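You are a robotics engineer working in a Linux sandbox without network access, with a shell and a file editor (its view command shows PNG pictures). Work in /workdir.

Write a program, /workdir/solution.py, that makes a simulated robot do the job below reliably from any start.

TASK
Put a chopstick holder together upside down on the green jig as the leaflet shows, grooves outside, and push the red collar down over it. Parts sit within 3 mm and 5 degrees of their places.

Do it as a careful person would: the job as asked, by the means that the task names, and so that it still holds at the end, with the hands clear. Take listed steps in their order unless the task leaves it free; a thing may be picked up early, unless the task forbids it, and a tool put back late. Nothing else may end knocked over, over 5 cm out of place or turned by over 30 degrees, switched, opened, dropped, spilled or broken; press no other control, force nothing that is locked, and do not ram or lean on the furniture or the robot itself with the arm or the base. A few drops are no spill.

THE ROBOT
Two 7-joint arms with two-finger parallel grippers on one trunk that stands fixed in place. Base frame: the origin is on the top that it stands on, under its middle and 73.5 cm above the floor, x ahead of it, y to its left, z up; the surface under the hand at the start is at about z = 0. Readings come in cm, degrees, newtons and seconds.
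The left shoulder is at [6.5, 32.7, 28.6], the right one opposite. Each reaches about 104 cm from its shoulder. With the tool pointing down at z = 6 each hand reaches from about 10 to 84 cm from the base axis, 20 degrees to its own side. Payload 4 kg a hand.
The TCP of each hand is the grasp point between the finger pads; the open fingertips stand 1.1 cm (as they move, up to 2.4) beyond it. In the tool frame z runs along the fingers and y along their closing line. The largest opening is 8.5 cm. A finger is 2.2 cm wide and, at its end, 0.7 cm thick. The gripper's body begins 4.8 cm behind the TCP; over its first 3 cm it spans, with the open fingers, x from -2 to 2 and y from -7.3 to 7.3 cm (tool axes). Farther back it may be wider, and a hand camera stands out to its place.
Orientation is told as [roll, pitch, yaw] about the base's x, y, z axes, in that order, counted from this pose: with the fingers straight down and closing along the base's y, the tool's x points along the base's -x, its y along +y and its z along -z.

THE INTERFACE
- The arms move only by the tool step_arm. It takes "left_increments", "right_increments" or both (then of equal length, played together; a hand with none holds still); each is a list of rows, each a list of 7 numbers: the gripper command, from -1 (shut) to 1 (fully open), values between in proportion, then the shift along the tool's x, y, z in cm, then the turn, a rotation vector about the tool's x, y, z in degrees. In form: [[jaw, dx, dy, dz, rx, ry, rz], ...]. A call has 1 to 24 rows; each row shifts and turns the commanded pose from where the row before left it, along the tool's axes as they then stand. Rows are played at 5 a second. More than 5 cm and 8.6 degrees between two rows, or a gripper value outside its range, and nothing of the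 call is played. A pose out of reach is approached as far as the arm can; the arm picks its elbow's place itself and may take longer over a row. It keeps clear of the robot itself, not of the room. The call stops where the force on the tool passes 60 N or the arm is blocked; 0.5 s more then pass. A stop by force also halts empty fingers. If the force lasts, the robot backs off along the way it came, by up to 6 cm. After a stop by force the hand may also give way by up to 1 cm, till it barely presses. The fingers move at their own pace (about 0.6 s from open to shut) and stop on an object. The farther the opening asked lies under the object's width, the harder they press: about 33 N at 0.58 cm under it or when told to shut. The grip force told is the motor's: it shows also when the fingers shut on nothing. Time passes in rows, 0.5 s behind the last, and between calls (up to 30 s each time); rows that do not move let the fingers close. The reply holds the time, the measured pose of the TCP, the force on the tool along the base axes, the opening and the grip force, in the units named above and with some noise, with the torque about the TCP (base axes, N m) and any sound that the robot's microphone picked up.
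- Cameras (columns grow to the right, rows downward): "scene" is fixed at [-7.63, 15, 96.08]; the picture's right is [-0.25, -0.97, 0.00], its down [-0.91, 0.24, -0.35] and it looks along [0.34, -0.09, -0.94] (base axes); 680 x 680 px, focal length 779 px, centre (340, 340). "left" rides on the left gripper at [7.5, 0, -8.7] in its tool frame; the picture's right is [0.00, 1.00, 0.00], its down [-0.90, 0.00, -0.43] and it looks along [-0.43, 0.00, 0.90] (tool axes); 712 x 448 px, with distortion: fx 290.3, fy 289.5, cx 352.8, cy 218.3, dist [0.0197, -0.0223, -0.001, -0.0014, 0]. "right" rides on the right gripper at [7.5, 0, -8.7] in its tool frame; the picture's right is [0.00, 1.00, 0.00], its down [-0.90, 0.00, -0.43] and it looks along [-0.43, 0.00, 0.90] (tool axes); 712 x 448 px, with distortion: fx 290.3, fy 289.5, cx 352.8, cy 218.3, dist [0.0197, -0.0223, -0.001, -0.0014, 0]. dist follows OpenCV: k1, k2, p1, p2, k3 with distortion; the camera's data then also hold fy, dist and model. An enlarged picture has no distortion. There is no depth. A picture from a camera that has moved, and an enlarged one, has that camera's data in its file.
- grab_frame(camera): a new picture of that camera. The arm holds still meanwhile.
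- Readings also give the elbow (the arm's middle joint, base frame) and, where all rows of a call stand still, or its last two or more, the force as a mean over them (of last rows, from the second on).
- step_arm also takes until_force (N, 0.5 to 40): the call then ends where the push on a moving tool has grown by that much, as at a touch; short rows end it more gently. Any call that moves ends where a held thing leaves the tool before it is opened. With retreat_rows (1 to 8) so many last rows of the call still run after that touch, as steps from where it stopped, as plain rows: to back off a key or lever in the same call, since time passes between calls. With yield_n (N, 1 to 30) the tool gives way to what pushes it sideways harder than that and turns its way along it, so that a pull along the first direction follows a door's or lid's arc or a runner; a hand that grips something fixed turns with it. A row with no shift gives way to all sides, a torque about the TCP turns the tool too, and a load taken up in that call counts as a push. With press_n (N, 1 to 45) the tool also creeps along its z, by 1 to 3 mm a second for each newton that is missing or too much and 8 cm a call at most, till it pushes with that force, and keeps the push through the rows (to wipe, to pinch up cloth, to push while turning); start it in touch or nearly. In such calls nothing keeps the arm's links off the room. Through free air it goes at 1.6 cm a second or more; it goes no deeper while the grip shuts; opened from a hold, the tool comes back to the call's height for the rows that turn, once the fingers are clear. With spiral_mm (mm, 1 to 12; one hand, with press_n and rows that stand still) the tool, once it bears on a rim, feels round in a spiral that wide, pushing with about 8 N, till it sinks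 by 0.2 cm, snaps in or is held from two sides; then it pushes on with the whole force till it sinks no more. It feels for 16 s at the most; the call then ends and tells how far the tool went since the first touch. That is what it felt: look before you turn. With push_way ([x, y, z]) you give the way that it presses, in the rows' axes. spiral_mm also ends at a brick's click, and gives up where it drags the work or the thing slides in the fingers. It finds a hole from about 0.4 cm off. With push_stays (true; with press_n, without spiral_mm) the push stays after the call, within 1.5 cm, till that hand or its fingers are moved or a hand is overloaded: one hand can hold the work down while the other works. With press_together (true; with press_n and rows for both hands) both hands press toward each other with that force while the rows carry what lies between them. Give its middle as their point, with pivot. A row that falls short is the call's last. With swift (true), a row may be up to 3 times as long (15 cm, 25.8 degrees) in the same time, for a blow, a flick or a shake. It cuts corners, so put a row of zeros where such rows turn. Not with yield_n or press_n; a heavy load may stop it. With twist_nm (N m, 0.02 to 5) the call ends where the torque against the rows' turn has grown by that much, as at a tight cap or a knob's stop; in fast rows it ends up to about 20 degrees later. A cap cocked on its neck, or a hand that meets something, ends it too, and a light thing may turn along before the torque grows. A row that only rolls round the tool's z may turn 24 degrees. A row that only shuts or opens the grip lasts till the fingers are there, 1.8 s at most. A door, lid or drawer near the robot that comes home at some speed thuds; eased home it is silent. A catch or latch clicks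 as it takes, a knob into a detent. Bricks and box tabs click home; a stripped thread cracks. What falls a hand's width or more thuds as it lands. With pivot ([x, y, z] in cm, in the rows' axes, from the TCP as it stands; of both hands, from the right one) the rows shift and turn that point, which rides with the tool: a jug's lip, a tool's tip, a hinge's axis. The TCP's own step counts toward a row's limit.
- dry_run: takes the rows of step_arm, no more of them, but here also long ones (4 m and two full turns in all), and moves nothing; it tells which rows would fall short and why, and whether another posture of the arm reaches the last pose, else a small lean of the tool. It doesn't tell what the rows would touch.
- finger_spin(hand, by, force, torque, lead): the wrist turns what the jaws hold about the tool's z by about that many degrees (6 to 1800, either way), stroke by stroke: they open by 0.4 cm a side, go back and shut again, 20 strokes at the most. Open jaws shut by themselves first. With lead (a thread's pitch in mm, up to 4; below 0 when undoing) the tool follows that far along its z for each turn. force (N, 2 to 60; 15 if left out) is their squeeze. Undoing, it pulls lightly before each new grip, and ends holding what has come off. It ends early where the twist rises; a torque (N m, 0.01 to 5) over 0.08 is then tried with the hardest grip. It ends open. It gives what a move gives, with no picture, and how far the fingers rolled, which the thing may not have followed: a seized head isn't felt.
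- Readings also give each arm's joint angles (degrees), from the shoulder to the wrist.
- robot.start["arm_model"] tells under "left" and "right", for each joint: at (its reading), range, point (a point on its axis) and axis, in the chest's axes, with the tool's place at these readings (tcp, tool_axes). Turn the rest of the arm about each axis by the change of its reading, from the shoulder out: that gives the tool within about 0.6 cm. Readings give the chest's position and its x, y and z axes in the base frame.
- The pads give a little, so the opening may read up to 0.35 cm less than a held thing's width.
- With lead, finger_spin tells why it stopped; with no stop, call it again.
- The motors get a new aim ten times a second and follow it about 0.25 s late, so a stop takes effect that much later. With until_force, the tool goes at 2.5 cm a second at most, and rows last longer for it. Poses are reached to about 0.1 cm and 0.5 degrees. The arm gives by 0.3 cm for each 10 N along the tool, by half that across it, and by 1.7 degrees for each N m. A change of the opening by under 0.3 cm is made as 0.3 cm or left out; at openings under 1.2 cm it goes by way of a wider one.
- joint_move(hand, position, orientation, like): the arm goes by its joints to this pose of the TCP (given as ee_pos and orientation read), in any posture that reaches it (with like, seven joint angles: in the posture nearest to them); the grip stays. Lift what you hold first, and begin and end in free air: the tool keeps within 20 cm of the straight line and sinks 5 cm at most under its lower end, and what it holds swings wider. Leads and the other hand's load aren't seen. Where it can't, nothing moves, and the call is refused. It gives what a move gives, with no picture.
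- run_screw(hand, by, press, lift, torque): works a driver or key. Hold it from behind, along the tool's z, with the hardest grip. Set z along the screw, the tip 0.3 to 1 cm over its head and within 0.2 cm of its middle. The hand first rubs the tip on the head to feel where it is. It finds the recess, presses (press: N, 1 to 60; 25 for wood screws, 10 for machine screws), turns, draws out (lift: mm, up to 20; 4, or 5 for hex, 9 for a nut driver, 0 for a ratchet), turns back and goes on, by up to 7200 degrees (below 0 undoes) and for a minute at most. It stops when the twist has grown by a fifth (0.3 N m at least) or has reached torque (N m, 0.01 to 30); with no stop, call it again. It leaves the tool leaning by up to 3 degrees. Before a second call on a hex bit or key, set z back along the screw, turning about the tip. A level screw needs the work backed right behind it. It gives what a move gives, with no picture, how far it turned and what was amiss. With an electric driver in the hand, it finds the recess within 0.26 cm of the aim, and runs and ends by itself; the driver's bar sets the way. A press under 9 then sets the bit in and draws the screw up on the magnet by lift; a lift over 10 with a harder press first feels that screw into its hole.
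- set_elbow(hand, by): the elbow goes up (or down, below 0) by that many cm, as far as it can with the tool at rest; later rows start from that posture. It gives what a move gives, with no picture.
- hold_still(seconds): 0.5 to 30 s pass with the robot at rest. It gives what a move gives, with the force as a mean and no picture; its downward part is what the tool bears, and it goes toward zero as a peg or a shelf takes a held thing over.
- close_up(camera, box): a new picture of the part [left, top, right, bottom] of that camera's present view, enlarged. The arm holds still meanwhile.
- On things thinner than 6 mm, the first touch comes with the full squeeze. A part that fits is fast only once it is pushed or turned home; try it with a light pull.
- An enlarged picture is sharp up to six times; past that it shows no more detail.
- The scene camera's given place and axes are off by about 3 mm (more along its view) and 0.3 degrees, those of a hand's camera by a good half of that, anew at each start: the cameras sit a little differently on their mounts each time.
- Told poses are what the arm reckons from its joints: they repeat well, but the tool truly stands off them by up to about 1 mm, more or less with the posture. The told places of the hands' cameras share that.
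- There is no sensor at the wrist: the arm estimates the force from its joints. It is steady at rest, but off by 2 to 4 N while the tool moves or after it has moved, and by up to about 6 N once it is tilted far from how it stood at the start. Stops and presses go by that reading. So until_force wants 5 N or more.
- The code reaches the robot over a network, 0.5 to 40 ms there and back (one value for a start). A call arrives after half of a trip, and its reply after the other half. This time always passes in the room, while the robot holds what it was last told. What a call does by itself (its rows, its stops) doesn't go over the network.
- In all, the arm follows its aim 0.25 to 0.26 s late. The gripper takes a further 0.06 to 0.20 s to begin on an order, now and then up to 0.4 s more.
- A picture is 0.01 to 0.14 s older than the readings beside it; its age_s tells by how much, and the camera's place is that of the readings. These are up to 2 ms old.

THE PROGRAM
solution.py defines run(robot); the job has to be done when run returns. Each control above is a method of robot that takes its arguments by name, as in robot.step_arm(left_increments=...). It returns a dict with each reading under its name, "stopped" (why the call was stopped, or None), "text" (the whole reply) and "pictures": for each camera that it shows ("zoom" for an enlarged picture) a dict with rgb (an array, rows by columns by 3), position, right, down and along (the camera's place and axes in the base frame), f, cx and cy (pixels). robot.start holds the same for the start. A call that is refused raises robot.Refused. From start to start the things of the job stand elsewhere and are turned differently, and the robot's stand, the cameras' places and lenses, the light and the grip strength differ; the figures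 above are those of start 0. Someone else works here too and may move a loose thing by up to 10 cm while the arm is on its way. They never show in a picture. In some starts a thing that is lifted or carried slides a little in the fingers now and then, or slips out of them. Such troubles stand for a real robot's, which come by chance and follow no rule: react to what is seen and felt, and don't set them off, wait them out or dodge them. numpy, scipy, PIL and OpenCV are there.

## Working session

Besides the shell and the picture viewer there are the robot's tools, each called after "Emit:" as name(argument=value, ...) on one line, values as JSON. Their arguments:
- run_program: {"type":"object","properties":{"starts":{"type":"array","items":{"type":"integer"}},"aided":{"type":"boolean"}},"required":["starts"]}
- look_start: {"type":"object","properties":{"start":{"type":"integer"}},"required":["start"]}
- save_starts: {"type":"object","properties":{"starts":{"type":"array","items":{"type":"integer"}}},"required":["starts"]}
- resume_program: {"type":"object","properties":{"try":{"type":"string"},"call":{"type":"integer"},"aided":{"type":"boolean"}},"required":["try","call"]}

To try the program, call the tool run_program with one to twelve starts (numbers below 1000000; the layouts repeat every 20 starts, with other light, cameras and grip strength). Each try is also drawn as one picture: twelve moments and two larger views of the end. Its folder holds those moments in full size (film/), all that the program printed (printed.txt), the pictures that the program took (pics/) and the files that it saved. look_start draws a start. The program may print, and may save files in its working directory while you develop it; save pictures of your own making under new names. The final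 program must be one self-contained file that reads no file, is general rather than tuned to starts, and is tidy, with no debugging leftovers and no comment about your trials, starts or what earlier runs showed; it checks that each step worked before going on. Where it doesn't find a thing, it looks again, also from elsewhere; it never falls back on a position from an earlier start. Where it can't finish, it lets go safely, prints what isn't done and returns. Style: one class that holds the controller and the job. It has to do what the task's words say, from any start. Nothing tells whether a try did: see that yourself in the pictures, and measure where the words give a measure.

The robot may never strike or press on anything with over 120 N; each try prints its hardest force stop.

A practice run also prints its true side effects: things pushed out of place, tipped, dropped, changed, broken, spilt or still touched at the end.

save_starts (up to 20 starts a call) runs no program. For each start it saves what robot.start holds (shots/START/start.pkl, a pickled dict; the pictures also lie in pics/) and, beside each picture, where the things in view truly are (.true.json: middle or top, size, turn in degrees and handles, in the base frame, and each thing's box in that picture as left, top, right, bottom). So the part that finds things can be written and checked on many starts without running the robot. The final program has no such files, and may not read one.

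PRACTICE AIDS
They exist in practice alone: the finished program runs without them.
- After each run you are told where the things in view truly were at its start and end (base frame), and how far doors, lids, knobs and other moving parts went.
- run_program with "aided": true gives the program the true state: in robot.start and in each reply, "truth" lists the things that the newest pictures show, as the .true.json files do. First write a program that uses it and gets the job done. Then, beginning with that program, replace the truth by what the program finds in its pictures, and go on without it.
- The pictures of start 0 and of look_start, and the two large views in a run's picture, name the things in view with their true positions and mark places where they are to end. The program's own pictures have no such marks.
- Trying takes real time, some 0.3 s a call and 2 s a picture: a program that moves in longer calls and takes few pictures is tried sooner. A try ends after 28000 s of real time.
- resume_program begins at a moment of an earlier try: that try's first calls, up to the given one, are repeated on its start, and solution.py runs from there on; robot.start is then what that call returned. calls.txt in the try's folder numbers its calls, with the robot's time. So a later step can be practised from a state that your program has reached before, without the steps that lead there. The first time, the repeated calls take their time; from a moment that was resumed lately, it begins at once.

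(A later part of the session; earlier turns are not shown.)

```bash
cd /workdir && cat src/3_ctl.py src/4_job.py
```

```text
# ---------------------------------------------------------------------------- the robot and its job

SIDE_OF, OTHER = {'left': 1, 'right': -1}, {'left': 'right', 'right': 'left'}
PARKED = np.array([0.0, -30, 0, 48, 0, 110, 90])
SHOULDER = np.array([6.0, 33.0, 28.6])
CAMERA = shift(7.5, 0, -8.7) @ turn(y=-25.5) @ turn(z=90)
CAMERA_FOCAL, CAMERA_CENTRE, CAMERA_SIZE = 290.0, np.array([353, 218]), np.array([712, 448])
PIXELS_PER_CM = 28.0
TRAVEL_HEIGHT, LOOK_HEIGHT = 25.0, 19.0
ATTEMPTS = 10

# The collar's way over the sides' tops: shift towards the dipped corner, height over the tops, tilt about each axis.
SCOOP = ((0.5, 1.8, 8.5), (0.5, 0.35, 8.5), (-0.25, 0.35, 8.5), (-0.25, 0.1, 4.2), (-0.22, -0.25, 0), (0, -0.8, 0))


class Assembler:
    """Drives one hand at a time while the other is parked. A step that fails raises RuntimeError."""

    def __init__(self, robot):
        self.robot, self.reading = robot, robot.start
        self.mishaps = RuntimeError, robot.Refused
        self.arms, self.chest = robot.start['arm_model'], np.array(robot.start['chest position'])
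        self.parked = {hand: self.spine(hand, PARKED) for hand in SIDE_OF}
        self.hand = 'left'
        self.aim = {hand: self.measured(hand) for hand in SIDE_OF}
        self.opening = dict.fromkeys(SIDE_OF, FULL_GAP)
        self.loads = dict.fromkeys(SIDE_OF)
        self.lens = {}
        self.jig = None
        self.jig_from = {}
        self.first_survey, self.first_views = 0, {}
        self.failed_grasps = []
        self.stands = []
        self.homes = {}
        self.loose = []
        self.mounted = []

    # ------------------------------------------------------------------------ arms

    @property
    def held(self):
        return self.loads[self.hand]

    def measured(self, hand=None):
        hand = hand or self.hand
        pose = shift(*self.reading[hand + '_ee_pos'])
        pose[:3, :3] = Rotation.from_euler('xyz', self.reading[hand + '_orientation'], degrees=True).as_matrix()
        return pose @ DOWN

    def gap(self):
        return float(np.clip(self.reading[self.hand + '_finger_gap'], 0, FULL_GAP))

    def forward(self, hand, joints):
        """The tool's pose at these joint angles, with a point on each joint's axis and the axes."""
        arm, link = self.arms[hand], shift(*self.chest)
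        points, axes = [], []
        for point, axis, angle in zip(np.array(arm['point']), np.array(arm['axis']), joints - arm['at']):
            points.append(carry(link, point))
            axes.append(link[:3, :3] @ axis)
            link = link @ shift(*point) @ turn(*(axis * angle)) @ shift(*-point)
        tool = shift(*arm['tcp'])
        tool[:3, :3] = np.transpose(arm['tool_axes'])
        return link @ tool, np.array(points), np.array(axes)

    def spine(self, hand, joints):
        """Points along an arm, from its foot to its palm."""
        tool, points, _ = self.forward(hand, joints)
        bends = [points[0] * (1, 1, 0), *points[1:], carry(tool, [0, 0, -8])]
        return np.vstack([np.linspace(a, b, 8) for a, b in zip(bends, bends[1:])])

    def posture(self, hand, pose):
        """The elbow-up joint angles for a pose, and their room from the limits and from the parked arm; negative if none."""
        sign, free = -SIDE_OF[hand], [0, 1, 3, 4, 5, 6]
        wrist = carry(pose, [0, 0, -31]) - SHOULDER * (1, -sign, 1)
        bearing, yaw = np.degrees([np.arctan2(wrist[1], wrist[0]), np.arctan2(-pose[0, 1], pose[1, 1])])
        joints = np.array([sign * bearing, 20, 0, 90, 0, 70, sign * (yaw - bearing + 180)])
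        limits = np.array(self.arms[hand]['range'])
        limits[[1, 3], 0] = -22, 22
        for _ in range(25):
            tool, points, axes = self.forward(hand, joints)
            twist = Rotation.from_matrix(pose[:3, :3] @ tool[:3, :3].T).as_rotvec()
            error = np.r_[pose[:3, 3] - tool[:3, 3], 30 * twist]
            if norm(error) < 0.05:
                joints = (joints + 180) % 360 - 180
                apart = cdist(self.spine(hand, joints), self.parked[OTHER[hand]]).min()
                return joints, min(*(joints - limits[:, 0]), *(limits[:, 1] - joints), 3 * (apart - 14))
            slopes = np.c_[np.cross(axes, tool[:3, 3] - points), 30 * axes][free]
            step = np.degrees(np.linalg.solve(slopes @ slopes.T + 4 * np.eye(6), slopes @ error))
            joints[free] += step * 20 / max(20, abs(step).max())
        return joints, -90.0

    def margin(self, hand, poses):
        """The least room that the joints have at these poses and above them; more than enough counts as enough."""
        least = 10.0
        for pose in poses + [raised(pose, TRAVEL_HEIGHT + 2) for pose in poses if pose[2, 3] < TRAVEL_HEIGHT]:
            least = min(least, self.posture(hand, pose)[1]) if least > 0 else least
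        return least

    def take_reading(self, reading, aim):
        """Notes a move's outcome and tells whether it ran to its end."""
        self.reading = reading
        self.aim[self.hand] = self.measured() if reading['stopped'] else aim
        if self.held and self.gap() < self.held.width / 2:
            name, self.loads[self.hand] = self.held.thing.name, None
            raise RuntimeError(f'the {name} slipped out of the fingers')
        return not reading['stopped']

    def play(self, poses, **options):
        for first in range(0, len(poses), 24):
            path = [self.aim[self.hand]] + poses[first:first + 24]
            jaw = 2 * self.opening[self.hand] / FULL_GAP - 1
            rows = [[float(jaw), *offset(a, b).tolist()] for a, b in zip(path, path[1:])]
            if not self.take_reading(self.robot.step_arm(**{self.hand + '_increments': rows}, **options), path[-1]):
                return False
        return True

    def line(self, target, step):
        start = self.aim[self.hand]
        way = offset(start, target)
        count = int(max(1, np.ceil(norm(way[:3]) / step), np.ceil(norm(way[3:]) / min(8, 8 * step))))
        return [start @ nudge(way * (i + 1) / count) for i in range(count)]

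    def feel(self, target, force=7, step=0.4):
        """Moves straight to the target unless something is touched; tells whether it got there."""
        return self.play(self.line(target, step), until_force=force)

    def move(self, target, step=3.0):
        """Moves straight to the target, through free air."""
        if not self.play(self.line(target, step)):
            raise RuntimeError(f"the {self.hand} hand was stopped: {self.reading['stopped']}")
        self.confirm(target)

    def confirm(self, target):
        miss = offset(target, self.measured())
        if norm(miss[:3]) > 1 or norm(miss[3:]) > 3:
            self.aim[self.hand] = self.measured()
            raise RuntimeError(f'the {self.hand} hand did not reach its pose')

    def jaws(self, opening):
        self.opening[self.hand] = opening
        self.play([self.aim[self.hand]])

    def release(self, opening):
        self.loads[self.hand] = None
        self.jaws(min(opening, FULL_GAP))

    def swing(self, target, joints):
        angles = Rotation.from_matrix((target @ DOWN)[:3, :3]).as_euler('xyz', degrees=True)
        self.take_reading(self.robot.joint_move(hand=self.hand, position=target[:3, 3].tolist(),
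                                                orientation=angles.tolist(), like=joints.tolist()), target)
        self.confirm(target)

    def travel(self, target, height=TRAVEL_HEIGHT):
        """Goes to the target above everything on the table, by the joints unless it is close by."""
        here, over = self.aim[self.hand], raised(target, height)
        joints, margin = self.posture(self.hand, over)
        if margin < 0:
            raise RuntimeError(f'the pose is out of reach of the {self.hand} hand')
        near = abs(joints - self.reading[self.hand + '_joint angles']).max() < 35
        if near and not self.held and min(here[2, 3], target[2, 3]) > LOOK_HEIGHT - 1:
            return self.move(target)
        self.rise(height)
        if near:
            self.move(over)
        else:
            self.swing(over, joints)
        if target[2, 3] < height:
            self.move(target)

    def rise(self, height):
        if self.aim[self.hand][2, 3] < height - 1:
            self.move(raised(self.aim[self.hand], height))

    def park(self):
        rest = self.forward(self.hand, PARKED)[0]
        if norm(offset(rest, self.aim[self.hand])) > 1:
            self.rise(TRAVEL_HEIGHT + 5)
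            self.swing(rest, PARKED)

    def use(self, hand):
        """Makes way for this hand and makes it the working one."""
        if hand != self.hand:
            self.park()
            self.hand = hand

    # ------------------------------------------------------------------------ cameras

    def picture(self, points=None):
        """A view from the working hand at rest, enlarged around the points if there are any."""
        self.take_reading(self.robot.hold_still(seconds=0.5), self.aim[self.hand])
        if points is None:
            picture = self.robot.grab_frame(camera=self.hand)['pictures'][self.hand]
        else:
            rays = carry(inv(self.measured() @ CAMERA), points)
            pixels = (rays[:, :2] / rays[:, 2:].clip(1) * CAMERA_FOCAL + CAMERA_CENTRE).clip(0, CAMERA_SIZE)
            least = CAMERA_FOCAL / (PIXELS_PER_CM * rays[:, 2].mean())
            size = CAMERA_SIZE * min(0.9, max(least, *(np.ptp(pixels, axis=0) + 40) / CAMERA_SIZE))
            corner = ((pixels.min(0) + pixels.max(0) - size) / 2).clip(0, CAMERA_SIZE - size)
            frame = [int(value) for value in (*corner, *(corner + size))]
            picture = self.robot.close_up(camera=self.hand, box=frame)['pictures']['zoom']
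        view = make_view(picture, self.hand, placed(finger_solids(self.gap()), self.measured()))
        view.eye = view.told @ self.lens.get(self.hand, np.eye(4))
        return view

    def survey(self, number):
        """Takes wide pictures of the whole table from one of three sets of places; they come keyed by their place."""
        ahead, aside = ((28, 0), (33, 7), (30, -7))[number % 3]
        views = {}
        for hand in sorted(SIDE_OF, key=lambda name: name != self.hand):
            self.use(hand)
            self.jaws(FULL_GAP)
            for out, pitch in (32, 20), (32, -8), (8, -8), (8, 20):
                pose = shift(ahead, 8 + SIDE_OF[hand] * out + aside, 36) @ turn(y=pitch) @ DOWN
                if self.margin(hand, [pose]) > 0:
                    self.travel(pose)
                    views[hand, ahead, out, pitch] = self.picture()
        return views

    @staticmethod
    def lookouts(thing, pose, grasp):
        """Two places, with the tool turned as for the grasp, from which the camera sees the thing past the fingers."""
        points = carry(pose, thing.edges.points)
        target = grasp.copy()
        target[:3, 3] = np.average(points, axis=0, weights=1 + points[:, 2] - points[:, 2].min())
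        back = max((LOOK_HEIGHT - target[2, 3]) / max(0.6, -grasp[2, 2]), 12)
        return [target @ shift(0.2 * back - 5.8, aside, -back) for aside in (-5, 5)]

    def look(self, thing, pose, grasp):
        views = []
        for lookout in self.lookouts(thing, pose, grasp):
            self.travel(lookout)
            views.append(self.picture(carry(pose, thing.edges.points)))
        return views

    # ------------------------------------------------------------------------ finding things

    def find_jig(self):
        """Finds the jig and returns the wide views that show it."""
        for number in range(3):
            self.first_views = self.survey(number)
            views = list(self.first_views.values())
            fit = search(views, JIG, [turn(z=angle) for angle in range(-40, 50, 10)], (0.6, 0.6, 0.1, 0.3, 0.3, 7))[0]
            if fit.merit > 0.45:
                self.jig, self.first_survey = shift(*fit.pose[:2, 3]) @ turn(z=offset(np.eye(4), fit.pose)[5]), number
                return views
        raise RuntimeError('the jig is not to be seen')

    def prepare(self, hand):
        """Makes this hand the working one. The first time, its camera is calibrated on the jig."""
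        self.use(hand)
        for start in 0, 30, 60:
            if hand in self.lens:
                break
            poses = [self.jig @ turn(z=start + 90 * k) @ shift(3.5, 0, (21, 27)[k % 2]) @ DOWN for k in range(4)]
            poses = [pose for pose in poses if self.margin(hand, [pose]) > 1]
            views = []
            for pose in sorted(poses, key=lambda pose: self.posture(hand, pose)[0][6]):
                self.travel(pose)
                views.append(self.picture(carry(self.jig, JIG.edges.points)))
            fit = calibrate(views, self.jig, self.screens()) if len(views) > 2 else None
            if fit and fit.share > 0.7:
                self.lens[hand], self.jig_from[hand] = fit.lens, fit.pose
        if hand not in self.lens:
            raise RuntimeError(f'the {hand} camera could not measure the jig')
        self.jig = self.jig_from[hand]

    def screens(self, jig=False):
        """The solids of the stands and of the parts on the jig, and on request those of the jig itself."""
        parts = self.mounted + [Record(thing=JIG, rest=np.eye(4))] * jig
        solids = [planes for part in parts for planes in placed(part.thing.solids, self.jig @ part.rest)]
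        return solids + [stand.solid for stand in self.stands]

    def take_stock(self, views, thing, fallen=False):
        """Fits of the loose parts of a kind in wide views, best first: as they are laid out or, on request, in any pose."""
        base, screens = shift(z=STANDS[thing.name][0]), self.screens(jig=True)
        attitudes = [base @ turn(z=angle) for angle in range(0, 180, 12)]
        if fallen and thing.grooved:
            on_edge = shift(z=thing.foot / 2 - 0.3) @ turn(x=90 + SIDE_LEAN) @ inv(thing.middle)
            attitudes += [base @ turn(z=angle) @ on_edge for angle in range(0, 360, 12)]
        fits = search(views, thing, attitudes, (0.6, 0.6, 0.1, 0.5, 0.5, 8), screens)
        fits += hunt(views, thing, screens) if fallen else []
        mounted = [(self.jig @ part.rest @ part.thing.middle)[:3, 3] for part in self.mounted]
        return [fit for fit in distinct(fits) if fit.merit > 0.33 and all(norm(fit.middle - middle) > 2 for middle in mounted)]

    def note_layout(self):
        """Finds the jig, the parts and the stands under them."""
        views = self.find_jig()
        for thing in FLOOR, NARROW, WIDE, COLLAR:
            self.loose += self.take_stock(views, thing)[:2 if thing.grooved else 1]
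        for part in self.loose:
            ground = shift(*part.pose[:2, 3]) @ turn(z=offset(np.eye(4), part.pose)[5])
            blocks = [carry(ground, points) for points in STANDS[part.thing.name][1]]
            self.stands += [Record(points=points, solid=solid(points)) for points in blocks]

    def look_round(self, thing, number):
        """Searches the table anew for parts of a kind; where the first look was from the same place, only among the changes."""
< truncated lines 299-413 >
...     plans += [plan] * (plan.direct or len(hands) > 1)
        for plan in sorted(plans, key=lambda plan: -plan.worth):
            if best and plan.worth + 10 <= best.merit:
                break
            pick = pose @ plan.grasp
            room = self.margin(plan.hand, [pick] + self.lookouts(thing, pose, pick))
            for rest, there in self.destinations(thing, seat, plan) if room > 1 else ():
                if there > 1 and (not best or plan.worth + min(room, there) > best.merit):
                    best = Record(**vars(plan), merit=plan.worth + min(room, there), seat=rest)
        if not best:
            raise RuntimeError(f'no hand can get at the {thing.name}')
        return best

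    def pick(self, thing, pose, plan):
        """Closes the fingers on a part, without moving it yet."""
        grasp = pose @ plan.grasp
        self.failed_grasps.append(plan.key)
        self.travel(raised(grasp @ shift(z=-5), LOOK_HEIGHT))
        self.jaws(plan.opening)
        if self.feel(grasp @ shift(z=-3.5), 10, 1):
            self.feel(grasp)
        if norm(offset(grasp, self.measured())[:3]) > 0.25:
            raise RuntimeError(f'the fingers met something on their way to the {thing.name}')
        self.jaws(0)
        if abs(self.gap() - plan.width + 0.05) > 0.25:
            raise RuntimeError(f'the fingers did not close on the {thing.name}')
        self.failed_grasps.pop()
        self.loads[self.hand] = Record(thing=thing, grip=inv(plan.grasp), width=plan.width, source=pose)

    def pass_over(self, thing, pose, seat, plan):
        """Picks a fallen side up by its lower half and gives its top to the other hand; returns that hand's plan."""
        giver, taker, meeting = plan.hand, OTHER[plan.hand], plan.seat
        if taker not in self.lens:
            self.prepare(taker)
            self.prepare(giver)
        self.pick(thing, pose, plan)
        self.bring(meeting)
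        self.hand = taker
        pose, _ = self.examine(thing, meeting, meeting @ self.plan(thing, meeting, seat, [taker]).grasp)
        if pose is None:
            raise RuntimeError(f'the {thing.name} is not seen in the {giver} hand')
        taking = self.plan(thing, pose, seat, [taker])
        self.pick(thing, pose, taking)
        self.held.source = self.homes.get(thing.name, self.loads[giver].source)
        self.hand = giver
        self.release(plan.opening)
        self.move(self.aim[giver] @ shift(z=-7), 1.5)
        self.prepare(taker)
        return taking

    # ------------------------------------------------------------------------ carrying

    def holding_at(self, pose):
        """The tool's pose that brings the held part to this one."""
        return pose @ inv(self.held.grip)

    def measure_grip(self):
        """Measures how the part lies between the fingers now, and tells how far it has moved since the last time."""
        thing, before = self.held.thing, self.held.grip
        view = self.picture(carry(self.measured() @ before, thing.edges.points))
        tool = self.measured()
        pads = tool @ shift(z=fingertip(self.held.width) - 0.6)
        across, roll = (0.2, 0.3) if self.held.width < 1 else (0.5, 4 if self.held.width > 3 else 0.3)
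        for slide, tilt in (0.6, 6), (0.9, 35):
            fit = match([view], thing, tool @ shift(z=slide - 0.3) @ before, pads,
                        (across, 0.08, slide, roll, tilt, 0.4), self.screens(jig=True))
            if fit.share > 0.55:
                self.held.grip = inv(tool) @ fit.pose
                return norm(carry(self.held.grip, thing.edges.points) - carry(before, thing.edges.points), axis=1).max()
        raise RuntimeError(f'the {thing.name} is not seen in the hand')

    def hover(self, pose):
        """Holds the part at this pose, going by where it really sits in the hand."""
        for _ in range(3):
            moved = self.measure_grip()
            self.move(self.holding_at(pose), 1)
            if moved < 0.25:
                break

    def bring(self, pose):
        """Draws the held part up out of where it rests, and carries it to this pose."""
        self.move(shift(z=3) @ self.aim[self.hand], 1)
        self.travel(self.holding_at(pose), TRAVEL_HEIGHT + 2)
        self.hover(pose)

    def lowest_fingertip(self, tool):
        width = self.held.width
        return carry(inv(self.jig) @ tool, box((-1.1, 1.1), (-width / 2, width / 2), [fingertip(width)]))[:, 2].min()

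    def lower(self, pose, force=7):
        """Lowers the held part to this pose and tells whether it got there."""
        target = self.holding_at(pose)
        return self.feel(target, force, 0.3) or norm(offset(target, self.measured())[:3]) < 0.2

    # ------------------------------------------------------------------------ the steps

    def set_floor(self, seat):
        """Threads the floor on the pin as far as the fingers can go, and lets it slide onto the core."""
        over = seat @ shift(z=3)
        self.bring(over)
        for _ in range(3):
            rest = max(0.03, CORE_TOP + 0.08 - self.lowest_fingertip(self.holding_at(seat)))
            self.move(self.holding_at(seat @ shift(z=1.5)), 0.7)
            if self.lower(seat @ shift(z=rest)):
                self.release(FLOOR.width + 0.8)
                return self.move(shift(z=5) @ self.aim[self.hand], 1.5)
            self.move(self.holding_at(over), 0.7)
            self.hover(over)
        raise RuntimeError('the floor does not go on the pin')

    def set_side(self, seat):
        """Lowers a side into the jig's trough till the inner finger is just over the floor, and leans it on the core."""
        over, upright = seat @ shift(1.2, 0, 3.8), turn(y=1.5)
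        miss = offset(seat, self.measured() @ self.held.grip)
        in_trough = norm(miss[:3]) < 1.2 and norm(miss[3:]) < 12
        if not in_trough:
            self.bring(over)
        for attempt in range(3):
            rest = max(0.0, CORE_TOP + FLOOR_THICKNESS + 0.1 - self.lowest_fingertip(self.holding_at(seat)))
            if attempt or not in_trough:
                self.move(self.holding_at(seat @ shift(z=2.8) @ upright), 0.7)
            if self.lower(seat @ shift(z=rest + 0.3) @ upright, 9) and self.lower(seat @ shift(z=rest), 9):
                tool = self.holding_at(seat @ shift(z=rest))
                self.release(1.3)
                for inwards in 0.45, 0.1:
                    self.move(seat @ shift(-inwards) @ inv(seat) @ tool, 0.15)
                return self.move(shift(z=5) @ self.aim[self.hand], 1.5)
            self.move(self.holding_at(seat @ shift(z=2.8) @ upright), 0.7)
            self.move(self.holding_at(over), 0.7)
            self.hover(over)
        raise RuntimeError('the side does not go into the trough')

    def scoop(self, seat, corner):
        """The collar's poses that gather the sides' tops: one corner dips round two sides and draws them in,
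        till the opposite corner comes down outside the other two."""
        x, y = corner
        angle = offset(self.jig, seat)[5]
        return [self.jig @ shift(x * out, y * out, SIDE_TOP + height) @ turn(-y * tilt, x * tilt) @ turn(z=angle)
                for out, height, tilt in SCOOP]

    def set_collar(self, seat):
        over = shift(z=SIDE_TOP + 2.5 - COLLAR_SEAT) @ seat
        self.bring(over)
        corners = [corner for corner in ((1, 1), (-1, -1), (1, -1), (-1, 1))
                   if self.margin(self.hand, [self.holding_at(self.scoop(seat, corner)[1])]) > 1]
        for corner in corners + corners[:1]:
            path = self.scoop(seat, corner)
            self.move(self.holding_at(path[0]), 1)
            if all(self.lower(pose, 15) for pose in path[1:]):
                self.measure_grip()
                miss = offset(path[-1], self.measured() @ self.held.grip)
                if miss[2] < 0.25 and norm(miss[3:5]) < 3:
                    self.lower(shift(z=0.3) @ seat, 8)
                    self.release(COLLAR.width + 1.8)
                    return self.move(shift(z=8) @ self.aim[self.hand], 1.5)
            self.move(shift(z=3) @ self.aim[self.hand], 0.5)
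            self.hover(over)
        raise RuntimeError('the collar does not go over the sides')

    def push_collar(self, seat, height):
        """Pushes on the collar's frame with one fingertip on either side of the holder."""
        opening = 7.0
        tools = [seat @ shift(z=COLLAR_THICKNESS + fingertip(opening)) @ turn(z=angle) @ DOWN for angle in range(0, 360, 90)]
        tool = max(tools, key=lambda pose: self.margin(self.hand, [pose]) - 0.01 * abs(offset(self.aim[self.hand], pose)[5]))
        self.travel(raised(tool, LOOK_HEIGHT))
        self.jaws(opening)
        self.feel(shift(z=height + 0.4) @ tool, 10, 0.6)
        self.feel(tool, 15, 0.1)
        self.move(raised(self.aim[self.hand], LOOK_HEIGHT), 1.5)

    def is_seated(self, thing, seat, pose):
        if pose is None:
            return False
        miss = offset(self.jig @ seat, pose)
        if thing is FLOOR:
            return norm(miss[:2]) < 0.2 and abs(miss[2]) < 0.2 and norm(miss[3:]) < 3
        if thing is COLLAR:
            return norm(miss[:2]) < 0.25 and -0.3 < miss[2] < 0.12 and norm(miss[3:]) < 3
        across = offset(self.jig @ seat @ thing.middle, pose @ thing.middle)[1]
        return abs(miss[0]) < 0.2 and abs(across) < 0.2 and miss[2] < 0.2 and abs(miss[3]) < 1.5 and abs(miss[5]) < 3

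    def choose_part(self, thing, seat):
        """Takes from the noted parts of this kind the one on the seat's side of the jig, and returns its pose; else None."""
        wanted = seat[0, 3] + seat[1, 3]
        part = max((part for part in self.loose if part.thing is thing), key=lambda part: wanted * part.middle[1], default=None)
        self.loose = [other for other in self.loose if other is not part]
        return part and part.pose

    def leads(self, thing, lead):
        """Poses where a part may be: the given one, then what new looks round the table show."""
        if lead is not None:
            yield lead
        for number in range(3):
            yield from [fit.pose for fit in self.look_round(thing, self.first_survey + number)[:3]]

    def fetch(self, thing, seat, lead):
        """Follows the leads till a part of this kind is really there, and returns its pose."""
        for pose in self.leads(thing, lead):
            try:
                plan = self.plan(thing, pose, seat)
            except RuntimeError:
                continue
            self.prepare(plan.hand)
            pose, views = self.examine(thing, pose, pose @ plan.grasp)
            if pose is not None:
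                self.loose = [part for part in self.loose if norm(part.middle - (pose @ thing.middle)[:3, 3]) > 3]
                return self.grooves_first(views, thing, pose)
        raise LookupError(f'no {thing.name} is to be seen within reach')

    def is_done(self, thing, plan):
        """Looks at a seat and, if the collar is there, pushes it home; returns the part's pose and whether it sits."""
        pose = self.inspect(thing, plan)
        for _ in range(3 if thing is COLLAR else 0):
            if pose is not None and not self.is_seated(thing, plan.seat, pose):
                self.push_collar(self.jig @ plan.seat, offset(self.jig @ plan.seat, pose)[2])
                pose = self.inspect(thing, plan)
        return pose, self.is_seated(thing, plan.seat, pose)

    def mount(self, thing, seat):
        """Brings one part to its seat and sees that it sits there. After a mishap it is looked for anew."""
        put = {FLOOR.name: self.set_floor, COLLAR.name: self.set_collar}.get(thing.name, self.set_side)
        lead, plan, mishap = self.choose_part(thing, seat), None, None
        for attempt in range(ATTEMPTS + 1):
            try:
                pose, seated = self.is_done(thing, plan) if plan else (None, False)
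                if seated:
                    return self.mounted.append(Record(thing=thing, rest=inv(self.jig) @ pose))
                if attempt == ATTEMPTS:
                    break
                if pose is None:
                    pose = lead = self.fetch(thing, seat, None if attempt % 4 == 3 else lead)
                first = self.plan(thing, pose, seat)
                self.prepare(first.hand)
                if first.direct:
                    self.pick(thing, pose, first)
                    self.homes.setdefault(thing.name, pose)
                plan = first if first.direct else self.pass_over(thing, pose, seat, first)
                put(self.jig @ plan.seat)
                mishap = f'the {thing.name} does not sit in its place'
            except self.mishaps as error:
                mishap = error
                self.let_go()
        raise RuntimeError(mishap)

    def withdraw(self):
        """Opens the working hand a little, and draws it back and up."""
        self.release(max(self.opening[self.hand], self.gap() + 0.8))
        self.play(self.line(self.aim[self.hand] @ shift(z=-4), 1.5))
        self.play(self.line(raised(self.aim[self.hand], TRAVEL_HEIGHT), 1.5))

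    def let_go(self):
        """Sets down what is held where it came from, and takes the hands away."""
        if self.loads[OTHER[self.hand]]:
            self.withdraw()
            with suppress(*self.mishaps):
                self.park()
            self.hand = OTHER[self.hand]
        for _ in range(3):
            with suppress(*self.mishaps):
                if self.held:
                    self.bring(shift(z=3.5) @ self.held.source)
                    if self.lower(self.held.source):
                        self.release(self.held.width + 0.8)
        with suppress(*self.mishaps):
            if self.held:
                self.lower(self.held.source)
        self.withdraw()

    def work(self):
        side_seat = shift(SEAT_RADIUS, 0, BOARD_TOP) @ turn(y=-SIDE_LEAN)
        steps = [('the floor', FLOOR, shift(z=CORE_TOP)),
                 ('the left narrow side', NARROW, turn(z=90) @ side_seat),
                 ('the right narrow side', NARROW, turn(z=-90) @ side_seat),
                 ('the near wide side', WIDE, turn(z=180) @ side_seat),
                 ('the far wide side', WIDE, side_seat),
                 ('the collar', COLLAR, shift(z=COLLAR_SEAT) @ turn(z=90))]
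        try:
            self.use('right')
            self.note_layout()
            while steps:
                self.mount(*steps[0][1:])
                steps.pop(0)
            print('The holder is put together and the collar is pushed down.')
        except (LookupError, *self.mishaps) as error:
            print(f"Not done: {', '.join(step[0] for step in steps)} ({error}).")
            self.let_go()
        try:
            self.park()
        except self.mishaps as error:
            print(f'The hand could not be parked ({error}).')


def run(robot):
    Assembler(robot).work()
```

```bash
cd /workdir && sed -n 60,182p src/4_job.py
```

```text
            self.stands += [Record(points=points, solid=solid(points)) for points in blocks]

    def look_round(self, thing, number):
        """Searches the table anew for parts of a kind; where the first look was from the same place, only among the changes."""
        views = self.survey(number)
        for place, view in views.items():
            if place in self.first_views:
                view.interest = changes(self.first_views[place], view)
            for part in self.mounted:
                if part.thing is thing:
                    outline = cv2.convexHull(np.int32(project(view, carry(self.jig @ part.rest, thing.edges.points))))
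                    cv2.fillConvexPoly(view.interest, outline, 0)
        return self.take_stock(list(views.values()), thing, fallen=True)

    def examine(self, thing, pose, grasp):
        """Measures a loose thing from close by; returns its pose, None if it is not there, and the views."""
        views = self.look(thing, pose, grasp)
        fit = match(views, thing, pose, shift(*(pose @ thing.middle)[:3, 3]), (1.1, 1.1, 0.6, 5, 5, 5), self.screens(jig=True))
        return fit.pose if fit.share > 0.55 else None, views

    @staticmethod
    def grooves_first(views, thing, pose):
        """A side's pose turned so that x points out of the grooved face."""
        if not thing.grooved:
            return pose
        poses = pose, pose @ turn(z=180)
        contrasts = [groove_contrast(views, thing, option) for option in poses]
        return poses[np.argmax([0.05 if contrast is None else contrast for contrast in contrasts])]

    def inspect(self, thing, plan):
        """Measures a part on the jig; None if it is not there."""
        self.prepare(plan.hand)
        pose = self.jig @ plan.seat
        views = self.look(thing, pose, pose @ plan.grasp)
        if thing is FLOOR:
            spread = 0.3, 0.3, 0.8, 3, 3, 45
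        elif thing is COLLAR:
            pose, spread = pose @ shift(z=1.7), (0.3, 0.3, 2.7, 4, 4, 2)
        else:
            pose, spread = pose @ shift(z=0.7) @ turn(y=1.5), (0.15, 0.3, 1, 6, 2, 1)
        fit = match(views, thing, pose, pose, spread, self.screens(jig=True))
        bare_core = thing is FLOOR and fit.pose[2, 3] < CORE_TOP - 0.3
        return fit.pose if fit.share > 0.58 and not bare_core else None

    # ------------------------------------------------------------------------ picking up

    @staticmethod
    def sites(thing):
        """Where a part may be pinched. A site is the fingertips' place, with z back along the fingers.

        Each comes with the width there, its worth, and whether the part can go from there to its seat in the same hand.
        """
        if thing is COLLAR:
            return [(turn(z=angle) @ shift(6.4, 0, 0.15), thing.width, 0, True) for angle in (0, 180)]
        if thing is FLOOR:
            return [(turn(z=angle) @ shift(z=tip), thing.width, worth, True)
                    for angle in range(0, 360, 90) for tip, worth in ((-0.7, 0), (0.08, -6))]
        sites = [(turn(z=angle) @ shift(-0.8, 0, SIDE_LENGTH - depth), thing.width, worth, True)
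                 for angle in (90, -90) for depth, worth in ((2.1, 0), (1.3, -6))]
        for along, flip in product((5, 3.5, 6.5, 2), (0, 180)):
            width, worth = thing.foot - 0.1 * (along - 1.1), -15 - 0.5 * abs(along - 4.5)
            across, facing = shift(z=along) @ turn(z=flip), turn(y=90) @ turn(z=180)
            sites.append((across @ turn(z=90) @ shift(width / 2 - 2) @ facing, thing.width, worth, False))
            sites += [(across @ shift(-tip) @ facing, width, worth + 3 * tip - 3, False) for tip in (0.8, 0.22, 0.08)]
        return sites

    def surroundings(self, thing, pose):
        """Points on what is near a part: the table, the jig, the stands, the other parts and the robot's own feet."""
        middle = (pose @ thing.middle)[:3, 3]
        jig = block(8, 8, BOARD_TOP), block(5.2, 5.2, RIM_TOP), block(2.7, 2.7, CORE_TOP + FLOOR_THICKNESS * bool(self.mounted))
        points = [block(9, 9, 0)[::2] + middle * (1, 1, 0), carry(self.jig, np.vstack(jig))]
        points += MAST_AND_ARM_FEET + [stand.points for stand in self.stands]
        points += [carry(self.jig @ part.rest, part.thing.edges.points) for part in self.mounted]
        points += [carry(part.pose, part.thing.edges.points) for part in self.loose if norm(part.middle - middle) > 3]
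        points = np.vstack(points)
        return points[norm(points[:, :2] - middle[:2], axis=1) < 24]

    def grasps(self, thing, pose):
        """The grasps that leave the hand clear of a part's surroundings. A grasp is the tool's pose in the part's frame."""
        points = self.surroundings(thing, pose)
        for number, ((site, width, worth, direct), lean) in enumerate(product(self.sites(thing), (0, -8, 8, -16, 16, -24, 24))):
            corner = 1.1 * np.sin(np.radians(abs(lean)))
            grasp = site @ shift(z=corner) @ turn(y=lean) @ shift(z=fingertip(width)) @ DOWN
            tool, opening = pose @ grasp, min(FULL_GAP, width + (2.2 if thing is COLLAR else 1.4))
            tilt = np.degrees(np.arccos(np.clip(-tool[2, 2], -1, 1)))
            if tilt < (75 if tool[2, 3] > TRAVEL_HEIGHT - 3 else 52):
                near, hand = carry(inv(tool), points), finger_solids(opening)
                room = clearance(near, hand[::2] + [CAMERA_BODY])
                if room > 0 and clearance(near, hand[1::2] + finger_solids(width)[1::2]) > -0.1:
                    yield Record(grasp=grasp, width=width, opening=opening, direct=direct, number=number,
                                 worth=worth + 2 * min(3, room) - 0.2 * abs(lean) - 0.1 * tilt)

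    def destinations(self, thing, seat, plan):
        """Where a grasp may take a part: its seat, in any of its equal turns, or else a meeting of the hands.

        Each comes with the room that the joints have there.
        """
        if plan.direct:
            for angle in range(0, 360, {FLOOR.name: 90, COLLAR.name: 180}.get(thing.name, 360)):
                rest = seat @ turn(z=angle)
                put = self.jig @ rest @ plan.grasp
                yield rest, self.margin(plan.hand, [put] + self.lookouts(thing, self.jig @ rest, put))
            return
        sign = SIDE_OF[plan.hand]
        for aside in sorted((-8, -2, 4), key=lambda y: -abs(y - self.jig[1, 3])):
            tool = shift(31, aside, 23) @ turn(x=-45 * sign) @ turn(z=-90 * sign) @ DOWN
            meeting = tool @ inv(plan.grasp)
            takes = [meeting @ turn(z=angle) @ shift(z=SIDE_LENGTH) @ DOWN for angle in (90, -90)]
            rooms = [self.margin(OTHER[plan.hand], [take] + self.lookouts(thing, meeting, take)) for take in takes]
            yield meeting, min(self.margin(plan.hand, [tool, tool @ shift(z=-7)]), max(rooms))

    def plan(self, thing, pose, seat, hands=('left', 'right')):
        """The hand, grasp and destination with the most room for the joints and around the hand."""
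        plans, best = [], None
        for grasp, hand in product(list(self.grasps(thing, pose)), hands):
            plan = Record(**vars(grasp), hand=hand, key=(thing.name, hand, grasp.number))
            reach = norm((pose @ plan.grasp)[:2, 3] - SHOULDER[:2] * (1, SIDE_OF[hand]))
            plan.worth += (hand == self.hand) - 0.1 * max(0, reach - 55) - 8 * self.failed_grasps.count(plan.key)
            plans += [plan] * (plan.direct or len(hands) > 1)
        for plan in sorted(plans, key=lambda plan: -plan.worth):
            if best and plan.worth + 10 <= best.merit:
                break
            pick = pose @ plan.grasp
```

```bash
cd /workdir && cat src/dev.py src/dev_falls.py src/dev_drop.py; cat lg.sh rec.sh ev.sh; ls; ls runs 2>/dev/null | tail -8
```

```text
import pickle, traceback, time, functools
np.set_printoptions(precision=2, suppress=True, linewidth=200)
LOG = open('log.txt', 'w')
def log(*a): print(*a, file=LOG, flush=True)
SAVED, CUR, NOTES = [], {}, []
def _truth(j, thing, pose):
    T = [t for t in (CUR.get('truth') or []) if thing.name in t['name']]
    if not T or pose is None: return ''
    c = (pose @ thing.middle)[:3, 3]; t = min(T, key=lambda t: norm(c - t['centre']))
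    return f"TRUE {np.array(t['centre']) - j.jig[:3, 3]} y{t['yaw']} t{t['tilt']} err {c - t['centre']}"
def _wrap(name, after=None):
    f = getattr(Assembler, name)
    @functools.wraps(f)
    def g(self, *a, **k):
        CUR.setdefault('stack', []).append(name); n = len(SAVED)
        try: r = f(self, *a, **k)
        except Exception as e:
            if not getattr(e, 'seen', 0):
                e.seen = 1; log('  !!', CUR['calls'], self.reading['time'], '/'.join(CUR['stack']), repr(e)[:200]); NOTES.append(str(e)[:60])
                if not isinstance(e, (RuntimeError, self.robot.Refused)): log(traceback.format_exc())
            raise
        finally: CUR['stack'].pop()
        if after: log(f"{CUR['calls']} {self.reading['time']:.0f}s v{n}-{len(SAVED)} {self.hand[0]} {name}", after(self, r, *a, **k))
        return r
    setattr(Assembler, name, g)
_match = match
def match(views, thing, pose, pivot, spread, screens=(), count=3000):
    r = _match(views, thing, pose, pivot, spread, screens, count); CUR['share'] = round(r.share, 2)
    if len(views) < 3: SAVED[-1].setdefault('fits', []).append((thing.name, pose, pivot, r.pose, r.share, list(screens)))
    return r
_gc = groove_contrast
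def groove_contrast(*a):
    r = _gc(*a); CUR['g'] = (CUR.get('g', ()) + (r if r is None else round(float(r), 2),))[-2:]; return r
_wrap('examine', lambda j, r, th, p, g: f"{th.name} {CUR['share']} {None if r[0] is None else offset(p, r[0])} at {(p @ th.middle)[:3, 3] - j.jig[:3, 3]} {_truth(j, th, r[0])}")
_gf = Assembler.grooves_first
def _gf2(v, th, p):
    r = _gf(v, th, p)
    if th.grooved: log('   grooves', CUR.get('g'))
    return r
Assembler.grooves_first = staticmethod(_gf2)
_wrap('inspect', lambda j, r, th, p: f"{th.name} {CUR['share']} {None if r is None else offset(j.jig @ p.seat, r)} ok={j.is_seated(th, p.seat, r)} {_truth(j, th, r)}")
_wrap('measure_grip', lambda j, r: f"{CUR['share']} moved {r:.2f} total {offset(np.eye(4), inv(shift(z=1.7)) @ j.held.grip @ CUR['grasp'] @ shift(z=1.7))} {_truth(j, j.held.thing, j.measured() @ j.held.grip)}")
_wrap('plan', lambda j, r, *a: (CUR.update(grasp=r.grasp), f"{r.key} {r.merit:.1f} {'' if r.direct else 'OVER'}")[1])
_wrap('take_stock', lambda j, r, v, th, **k: th.name + ' ' + ' '.join(f"{(p.middle - j.jig[:3, 3]).round().astype(int)}{p.merit:.2f}" for p in r[:4]))
_wrap('pick', lambda j, r, *a: f"gap {j.gap()}")
_wrap('push_collar', lambda j, r, *a: '')
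for _n in ('mount', 'fetch', 'prepare', 'survey', 'travel', 'set_floor', 'set_side', 'set_collar', 'pass_over', 'bring', 'hover', 'let_go', 'park', 'lower'): _wrap(_n)
def run(robot):
    j = Assembler(robot); CUR['calls'] = 0
    class R:
        def __getattr__(s, n):
            f = getattr(robot, n)
            if n in ('Refused', 'start'): return f
            def g(**k):
                CUR['calls'] += 1; r = f(**k); CUR['truth'] = r.get('truth')
                if r.get('stopped'): log('   stop', CUR['calls'], '/'.join(CUR.get('stack', [])[1:]), r[j.hand + '_ee_pos'], r[j.hand + '_force'], r['stopped'][:70])
                for l in r['text'].split('\n'):
                    if 'sound' in l or 'heard' in l: log('   snd', CUR['calls'], l[:100])
                if n in ('grab_frame', 'close_up'):
                    p = dict(r['pictures']['zoom' if n == 'close_up' else k['camera']]); p['rgb'] = cv2.imencode('.png', p['rgb'])[1]
                    SAVED.append(dict(p=p, hand=j.hand, tool=j.measured(), gap=j.gap(), truth=r.get('truth'), lens=j.lens.get(j.hand), jig=j.jig, tag=CUR['stack'][-1]))
                return r
            return g
    j.robot = R(); t0 = time.process_time()
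    try: j.work()
    except Exception: log(traceback.format_exc()); print('EXC')
    log('cpu', round(time.process_time() - t0), 'pics', len(SAVED)); print([n.replace('the ', '')[:34] for n in NOTES])
    pickle.dump(SAVED, open('views.pkl', 'wb'))

def fall(self, pose, rng):
    """emulates a slip at a random moment of the carry"""
    start = self.aim[self.hand]; hand = self.hand
    a, b = raised(start, 27), raised(self.holding_at(pose), 27)
    self.move(shift(z=3) @ start, 1)
    path = self.line(a, 3)
    qa, qb = self.posture(hand, a)[0], self.posture(hand, b)[0]
    n = int(max(abs(qb - qa)[[0, 6]].sum() / 6.5, norm((b - a)[:3, 3]) / 3)) + 1
    up = len(path)
    across = [self.forward(hand, qa + (qb - qa) * (i + 1) / n)[0] for i in range(n)]
    down = [shift(z=-3 * (i + 1)) @ b for i in range(2)]
    path += across + down
    u = rng.uniform()
    k = int(rng.integers(0, up + 1)) if u < 0.35 else int(rng.integers(up, up + n)) if u < 0.9 else len(path) - int(rng.integers(0, 3))
    path = path[:k] + (path[k:k + 4] + [path[-1]] * 4)[:4]
    self.loads[hand] = None
    if k > 18: self.play(path[:k - 4]); path, k = path[k - 4:], 4
    P = [self.aim[hand]] + path
    rows = [[-1.0 if i < k - 1 else -0.65, *offset(p, q).tolist()] for i, (p, q) in enumerate(zip(P, P[1:]))]
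    self.take_reading(self.robot.step_arm(**{hand + '_increments': rows}), P[-1]); self.opening[hand] = 1.5
    self.robot.hold_still(seconds=1.5)
    log('DROP', path[max(k - 1, 0)][:3, 3] - self.jig[:3, 3], round(u, 2))

_bring = Assembler.bring
def _dropping(self, pose):
    name = self.held.thing.name
    rng = CUR.setdefault('rng', np.random.default_rng(int(self.robot.start['pictures']['scene']['rgb'].sum())))
    todo = CUR.setdefault('todo', {k: list(v) for k, v in DROPS.items()})
    fresh = 'let_go' not in CUR['stack'] and 'pass_over' not in CUR['stack'] and CUR.get('dropped') != len(self.mounted)
    if fresh and todo.get(name) and todo[name].pop(0):
        CUR['dropped'] = len(self.mounted)
        fall(self, pose, rng)
        T = self.robot.grab_frame(camera='scene').get('truth') or []
        log('LANDED', name, [(np.array(t['centre']) - self.jig[:3, 3], t['yaw'], t['tilt']) for t in T if name in t['name']])
        self.jaws(0)
        raise RuntimeError('test drop')
    return _bring(self, pose)
Assembler.bring = _dropping
DROPS = {'narrow side': [0, 1], 'wide side': [1]}
#!/bin/bash
# lg.sh run [pattern]
grep -v " plan \| pick gap" runs/$1/log.txt | sed -e 's/\[ */[/g; s/  */ /g; s/ \]/]/g; s/narrow side/N/g; s/wide side/W/g; s/measure_grip/mg/; s/RuntimeError//' | cut -c1-${W:-190}
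#!/bin/bash
# rec.sh RUN : the log from each mishap to the next good seat
sed -e 's/array//g; s/\[ */[/g; s/  */ /g; s/ \]/]/g; s/narrow side/N/g; s/wide side/W/g; s/measure_grip/mg/; s/RuntimeError//; s/ TRUE.* err/ err/; s/stopped[^:]*: the force on the tool changed.*/TOUCH/; s/stopped[^:]*: the held thing.*/LEFT/' runs/$1/log.txt | awk '/!!|stop|LANDED/{on=1} on{print} /ok=True/{on=0}' | grep -v "test drop\|snd\|pick gap" | awk '/ plan /{if($0~/OVER/||1){p=$6 $7 $8 $9 $10; if(p==q) next; q=p}} {print}' | cut -c1-${W:-135}
#!/bin/bash
for d in runs/$1_start*; do r=$(basename $d); o=$(W=400 ./lg.sh $r | grep "stop\|!!\|snd\|examine.*None None\|examine.* None (\|[0-9]\] ok=False\|Traceback" | sed -e 's/stopped[^:]*: the held thing.*/LEFT/; s/stopped[^:]*: the force on the tool changed.*/TOUCH/; s/ TRUE.*//' | grep -v "slipped out\|snd.*thud" | cut -c1-120); [ -n "$o" ] && echo "== ${r#*start}" && echo "$o"; done; true
__pycache__
base.py
build.sh
ed.py
ev.sh
fit.py
keep_013.py
kin.py
leaf.py
lg.sh
mj.py
mj2.py
mj3.py
mont.py
off.py
pics
proto.py
proto2.py
protobase.py
rec.sh
runs
shots
show.py
solution.py
src
src_014
src_018
start0
t1.py
t10.py
t11.py
t12.py
t13.py
t14.py
t15.py
t16.py
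t17.py
t18.py
t19.py
t2.py
t20.py
t21.py
t22.py
t23.py
t3.py
t4.py
t5.py
t6.py
t7.py
t8.py
t9.py
tri.py
v
019_start18
019_start2
019_start8
019_start9
020_start0
020_start1
020_start12
020_start4
```

```bash
cd /workdir && echo == 4; ./rec.sh 020_start4; echo == 12; ./rec.sh 020_start12
```

```text
== 4
LANDED N [(([0.17, 3.01, 7.7]), 180.0, 3), (([10.47, -23.49, 0.8]), 9.0, 91)]
153 305s v29-31 l inspect N 0.36 None ok=False 
153 305s v31-31 l plan ('N', 'left', 14) 16.4 
161 315s v31-33 l examine N 0.16 None at [4.02 -27.52 6.99] 
189 372s v41-41 r take_stock N [10 -24 1]0.56 [5 27 5]0.53 [4 -27 6]0.46 [-9 18 5]0.37
189 372s v41-41 r plan ('N', 'right', 154) -3.6 OVER
198 404s v41-43 r examine N 0.85 [-0.04 -0.21 -0. -0.62 0.22 -1.23] at [10.28 -23.52 0.87] err [0.03 -0.04 0.02]
 grooves (0.02, None)
198 404s v43-43 r plan ('N', 'right', 189) -3.7 OVER
211 435s v43-44 r mg 0.85 moved 0.20 total [0.08 -0. 0.11 -0.72 -0.33 0.14] err [0.02 0.04 -0.11]
212 436s v44-44 l plan ('N', 'left', 0) 12.5 
218 445s v44-46 l examine N 0.73 [-0.2 0.05 -0.14 0.3 0.18 -0.24] at [-4.01 -17.99 21.2] err [-0.02 -0.18 -0.06]
 !! 229 466.2 mount/set_side/bring/travel Refused('it found no way there; nothing moved')
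234 475s v46-47 l mg 0.66 moved 1.28 total [-0.27 -0.07 1.19 0. 0.87 -0.09] err [-0.08 -0.34 -1.36]
237 477s v47-48 l mg 0.7 moved 1.10 total [-0.36 -0.07 1.02 -0.02 6.92 -0.11] err [-0.05 0.09 -1.31]
 !! 240 479.7 mount/let_go/bring/hover/mg ('the N is not seen in the hand')
246 486s v49-50 l mg 0.55 moved 0.55 total [-0.33 -0.05 1.42 0.26 8.31 -0.2] err [-0.12 0.06 -1.68]
249 488s v50-51 l mg 0.6 moved 1.23 total [-0.45 -0.08 2.27 0.62 12.77 -0.06] err [-0.13 0.05 -2.61]
252 490s v51-52 l mg 0.7 moved 1.20 total [-0.42 -0.07 1.98 0.78 18.2 0.05] err [-0.1 0.36 -2.34]
 stop 254 let_go/lower [39.0, 40.82, 15.39] [-0.3, -0.5, 1.4] TOUCH
260 499s v52-53 l mg 0.73 moved 0.18 total [-0.55 -0.05 2.04 1.04 19.06 -0.03] err [-0.1 0.16 -2.46]
 stop 262 let_go/lower [38.92, 40.95, 15.38] [-0.8, -0.2, 1.0] TOUCH
 stop 263 let_go/lower [38.95, 40.99, 15.38] [-0.6, 0.7, 1.4] TOUCH
273 522s v53-55 l inspect N 0.37 None ok=False 
273 522s v55-55 l plan ('N', 'right', 189) -4.7 OVER
284 539s v55-57 r examine N 0.18 None at [10.42 -23.49 0.82] 
312 600s v65-65 l take_stock N [4 36 3]0.85 [4 32 4]0.59 [4 -27 4]0.37 [-9 17 4]0.33
312 600s v65-65 l plan ('N', 'left', 56) 0.6 OVER
319 621s v65-67 l examine N 0.89 [0.02 0.03 0.08 0.45 -0.33 0.46] at [4. 36.05 3.37] err [-0.09 -0.09 -0.03]
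 grooves (0.02, 0.29)
319 621s v67-67 l plan ('N', 'left', 28) 0.7 OVER
330 651s v67-68 l mg 0.71 moved 0.24 total [-0.15 -0.1 0.1 -0.13 0.31 0.13] err [-0.09 -0.2 -0.05]
331 652s v68-68 r plan ('N', 'right', 14) 12.5 
337 661s v68-70 r examine N 0.72 [0.1 0.07 -0.16 -0.23 0.1 -0.03] at [-3.93 -21.85 21.41] err [0.01 0.02 -0.13]
351 694s v70-71 r mg 0.9 moved 0.12 total [0.01 0.07 -0.05 -0.17 -0.09 -0.] err [-0.01 -0.03 -0.1]
365 708s v71-73 r inspect N 0.86 [0.07 0.11 -0.1 0.13 -0.41 -0.01] ok=True err [0.02 -0.11 -0.11]
LANDED W [(([3.99, 17.05, 7.1]), -90.0, 0), (([1.49, -17.95, 4.4]), 89.0, 93)]
394 752s v76-78 r inspect W 0.45 None ok=False 
394 752s v78-78 r plan ('W', 'right', 0) 17.0 
400 759s v78-80 r examine W 0.53 None at [4.02 -16.99 7.02] 
428 820s v88-88 l take_stock W [1 -18 4]0.76 [4 17 7]0.46 [1 -22 4]0.41
428 820s v88-88 l plan ('W', 'left', 28) 1.5 OVER
435 851s v88-90 l examine W 0.9 [-0.08 -0.04 -0.01 0.15 0.27 -0.1] at [1.55 -17.97 4.33] err [-0.07 0.03 -0.12]
 grooves (0.06, 0.2)
435 851s v90-90 l plan ('W', 'left', 56) 1.5 OVER
446 871s v90-91 l mg 0.88 moved 1.24 total [-0.3 -0.09 0.63 -0.02 -4.33 0.13] err [-0.09 -0.87 -0.11]
449 873s v91-92 l mg 0.91 moved 0.06 total [-0.27 -0.09 0.62 -0.03 -4.15 0.14] err [-0.1 -0.81 -0.19]
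450 874s v92-92 r plan ('W', 'right', 0) 12.5 
456 883s v92-94 r examine W 0.72 [-0.09 -1.23 -0.62 -4.94 -0.16 0.04] at [-3.93 -22.27 20.99] err [0.01 0.08 -0.15]
456 883s v94-94 r plan ('W', 'right', 0) 12.0 
470 914s v94-95 r mg 0.95 moved 0.14 total [-0.06 0. -0.01 -0.05 -0.42 0.2] err [0.04 -0.16 -0.13]
484 928s v95-97 r inspect W 0.75 [-0.1 0.09 0.33 -4.83 0.34 0.16] ok=False err [0.07 -0.15 -0.1]
484 928s v97-97 r plan ('W', 'right', 7) 10.0 
501 948s v97-99 r inspect W 0.94 [-0.04 -0.03 -0.08 0.17 2.71 0.07] ok=True err [0.05 -0.11 -0.08]
== 12
LANDED N [(([0.01, 3.01, 7.7]), 180.0, 2), (([24.51, -45.79, 0.3]), 6.0, 90)]
161 339s v30-32 r inspect N 0.46 None ok=False 
161 339s v32-32 r plan ('N', 'right', 0) 17.0 
169 347s v32-34 r examine N 0.41 None at [4.03 -27.49 7.01] 
197 407s v42-42 l take_stock N [5 -28 4]0.59 [25 -46 0]0.56 [5 27 5]0.53 [21 -45 4]0.49
197 407s v42-42 l plan ('N', 'left', 19) 5.3 
206 444s v42-44 l examine N 0.47 None at [5.39 -27.47 4.17] 
206 444s v44-44 l plan ('N', 'right', 49) -2.1 OVER
215 466s v44-46 r examine N 0.88 [0.12 -0.12 -0.12 -0.95 -0.7 -1.34] at [24.54 -45.56 0.16] err [0.02 0.11 -0.1]
 grooves (0.37, None)
215 466s v46-46 r plan ('N', 'right', 42) -0.6 OVER
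 stop 218 pass_over/pick [59.67, -40.53, 12.05] [-1.0, -2.1, 2.2] TOUCH
 !! 218 472.9 mount/pass_over/pick ('the fingers met something on their way to the N')
228 493s v46-48 r inspect N 0.46 None ok=False 
228 493s v48-48 r plan ('N', 'right', 98) -0.9 OVER
236 511s v48-50 r examine N 0.98 [-0.01 -0.01 0.01 0.03 0.04 0.52] at [24.53 -45.68 0.2] err [0.01 0.11 -0.1]
 grooves (0.38, None)
247 534s v50-51 r mg 0.94 moved 0.23 total [-0.02 -0.05 0.15 -0.54 0.14 0.49] err [0.05 0.15 0.]
248 535s v51-51 l plan ('N', 'left', 14) 12.5 
254 544s v51-53 l examine N 0.8 [0.1 0.05 -0.33 -0.15 -0.02 -0.43] at [-3.99 -11.16 23.46] err [0.07 -0.17 -0.11]
268 572s v53-54 l mg 0.93 moved 0.20 total [-0.09 -0.06 -0.16 -0.2 0.01 0.06] err [0.07 0.04 -0.07]
282 587s v54-56 l inspect N 0.93 [0.01 0.02 -0.1 0.02 -0.17 -0.07] ok=True err [0.08 -0.02 -0.11]
LANDED W [(([3.94, 17. , 7.1]), -90.0, 0), (([0.14, -14.9 , 3.2]), 91.0, 93)]
309 621s v59-61 l inspect W 0.58 None ok=False 
309 621s v61-61 l plan ('W', 'left', 0) 17.0 
315 627s v61-63 l examine W 0.57 [0.64 -1.5 -0.89 1.48 -3.14 -2.86] at [4.06 -17.02 7.] err [3.62 -0.47 2.9]
 grooves (0.08, 0.01)
315 627s v63-63 l plan ('W', 'left', 0) 16.7 
 !! 320 635.6 mount/pick ('the fingers did not close on the W')
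329 645s v63-65 l inspect W 0.5 None ok=False 
329 645s v65-65 l plan ('W', 'left', 14) 16.7 
337 661s v65-67 l examine W 0.4 None at [3.76 -15.37 6.1] 
365 719s v75-75 r take_stock W [0 -15 3]0.85 [0 -19 4]0.43 [1 -22 4]0.36 [4 17 7]0.35
365 719s v75-75 r plan ('W', 'right', 140) -0.6 OVER
372 741s v75-77 r examine W 0.91 [-0.02 0.09 0.07 0.3 0.19 -0.02] at [0.23 -14.89 3.13] err [0.01 0.03 -0.02]
 grooves (0.05, 0.2)
372 741s v77-77 r plan ('W', 'right', 168) -0.3 OVER
383 765s v77-78 r mg 0.77 moved 0.35 total [-0.17 -0.05 0.16 -0.02 -0.73 -0.03] err [0.06 0.29 -0.05]
386 767s v78-79 r mg 0.86 moved 1.22 total [-0.35 -0.01 0.62 -0.02 -5.76 0.02] err [-0.03 0.9 -0.21]
389 769s v79-80 r mg 0.86 moved 0.09 total [-0.35 0.01 0.69 -0.03 -5.89 0.04] err [-0.01 0.87 -0.27]
390 770s v80-80 l plan ('W', 'left', 14) 12.5 
396 784s v80-82 l examine W 0.82 [0.13 -1.41 -0.49 -5.7 -0.05 0.03] at [-3.99 -11.92 19.98] err [0.13 -0.07 -0.]
396 784s v82-82 l plan ('W', 'left', 14) 11.9 
410 816s v82-83 l mg 0.82 moved 0.15 total [-0.05 -0.12 0. -0.34 0.16 -0.31] err [0.13 0.05 -0.1]
424 830s v83-85 l inspect W 0.9 [-0.03 -0.01 -0.07 -0.11 2.74 -0.17] ok=True err [0.08 0. -0.07]
```

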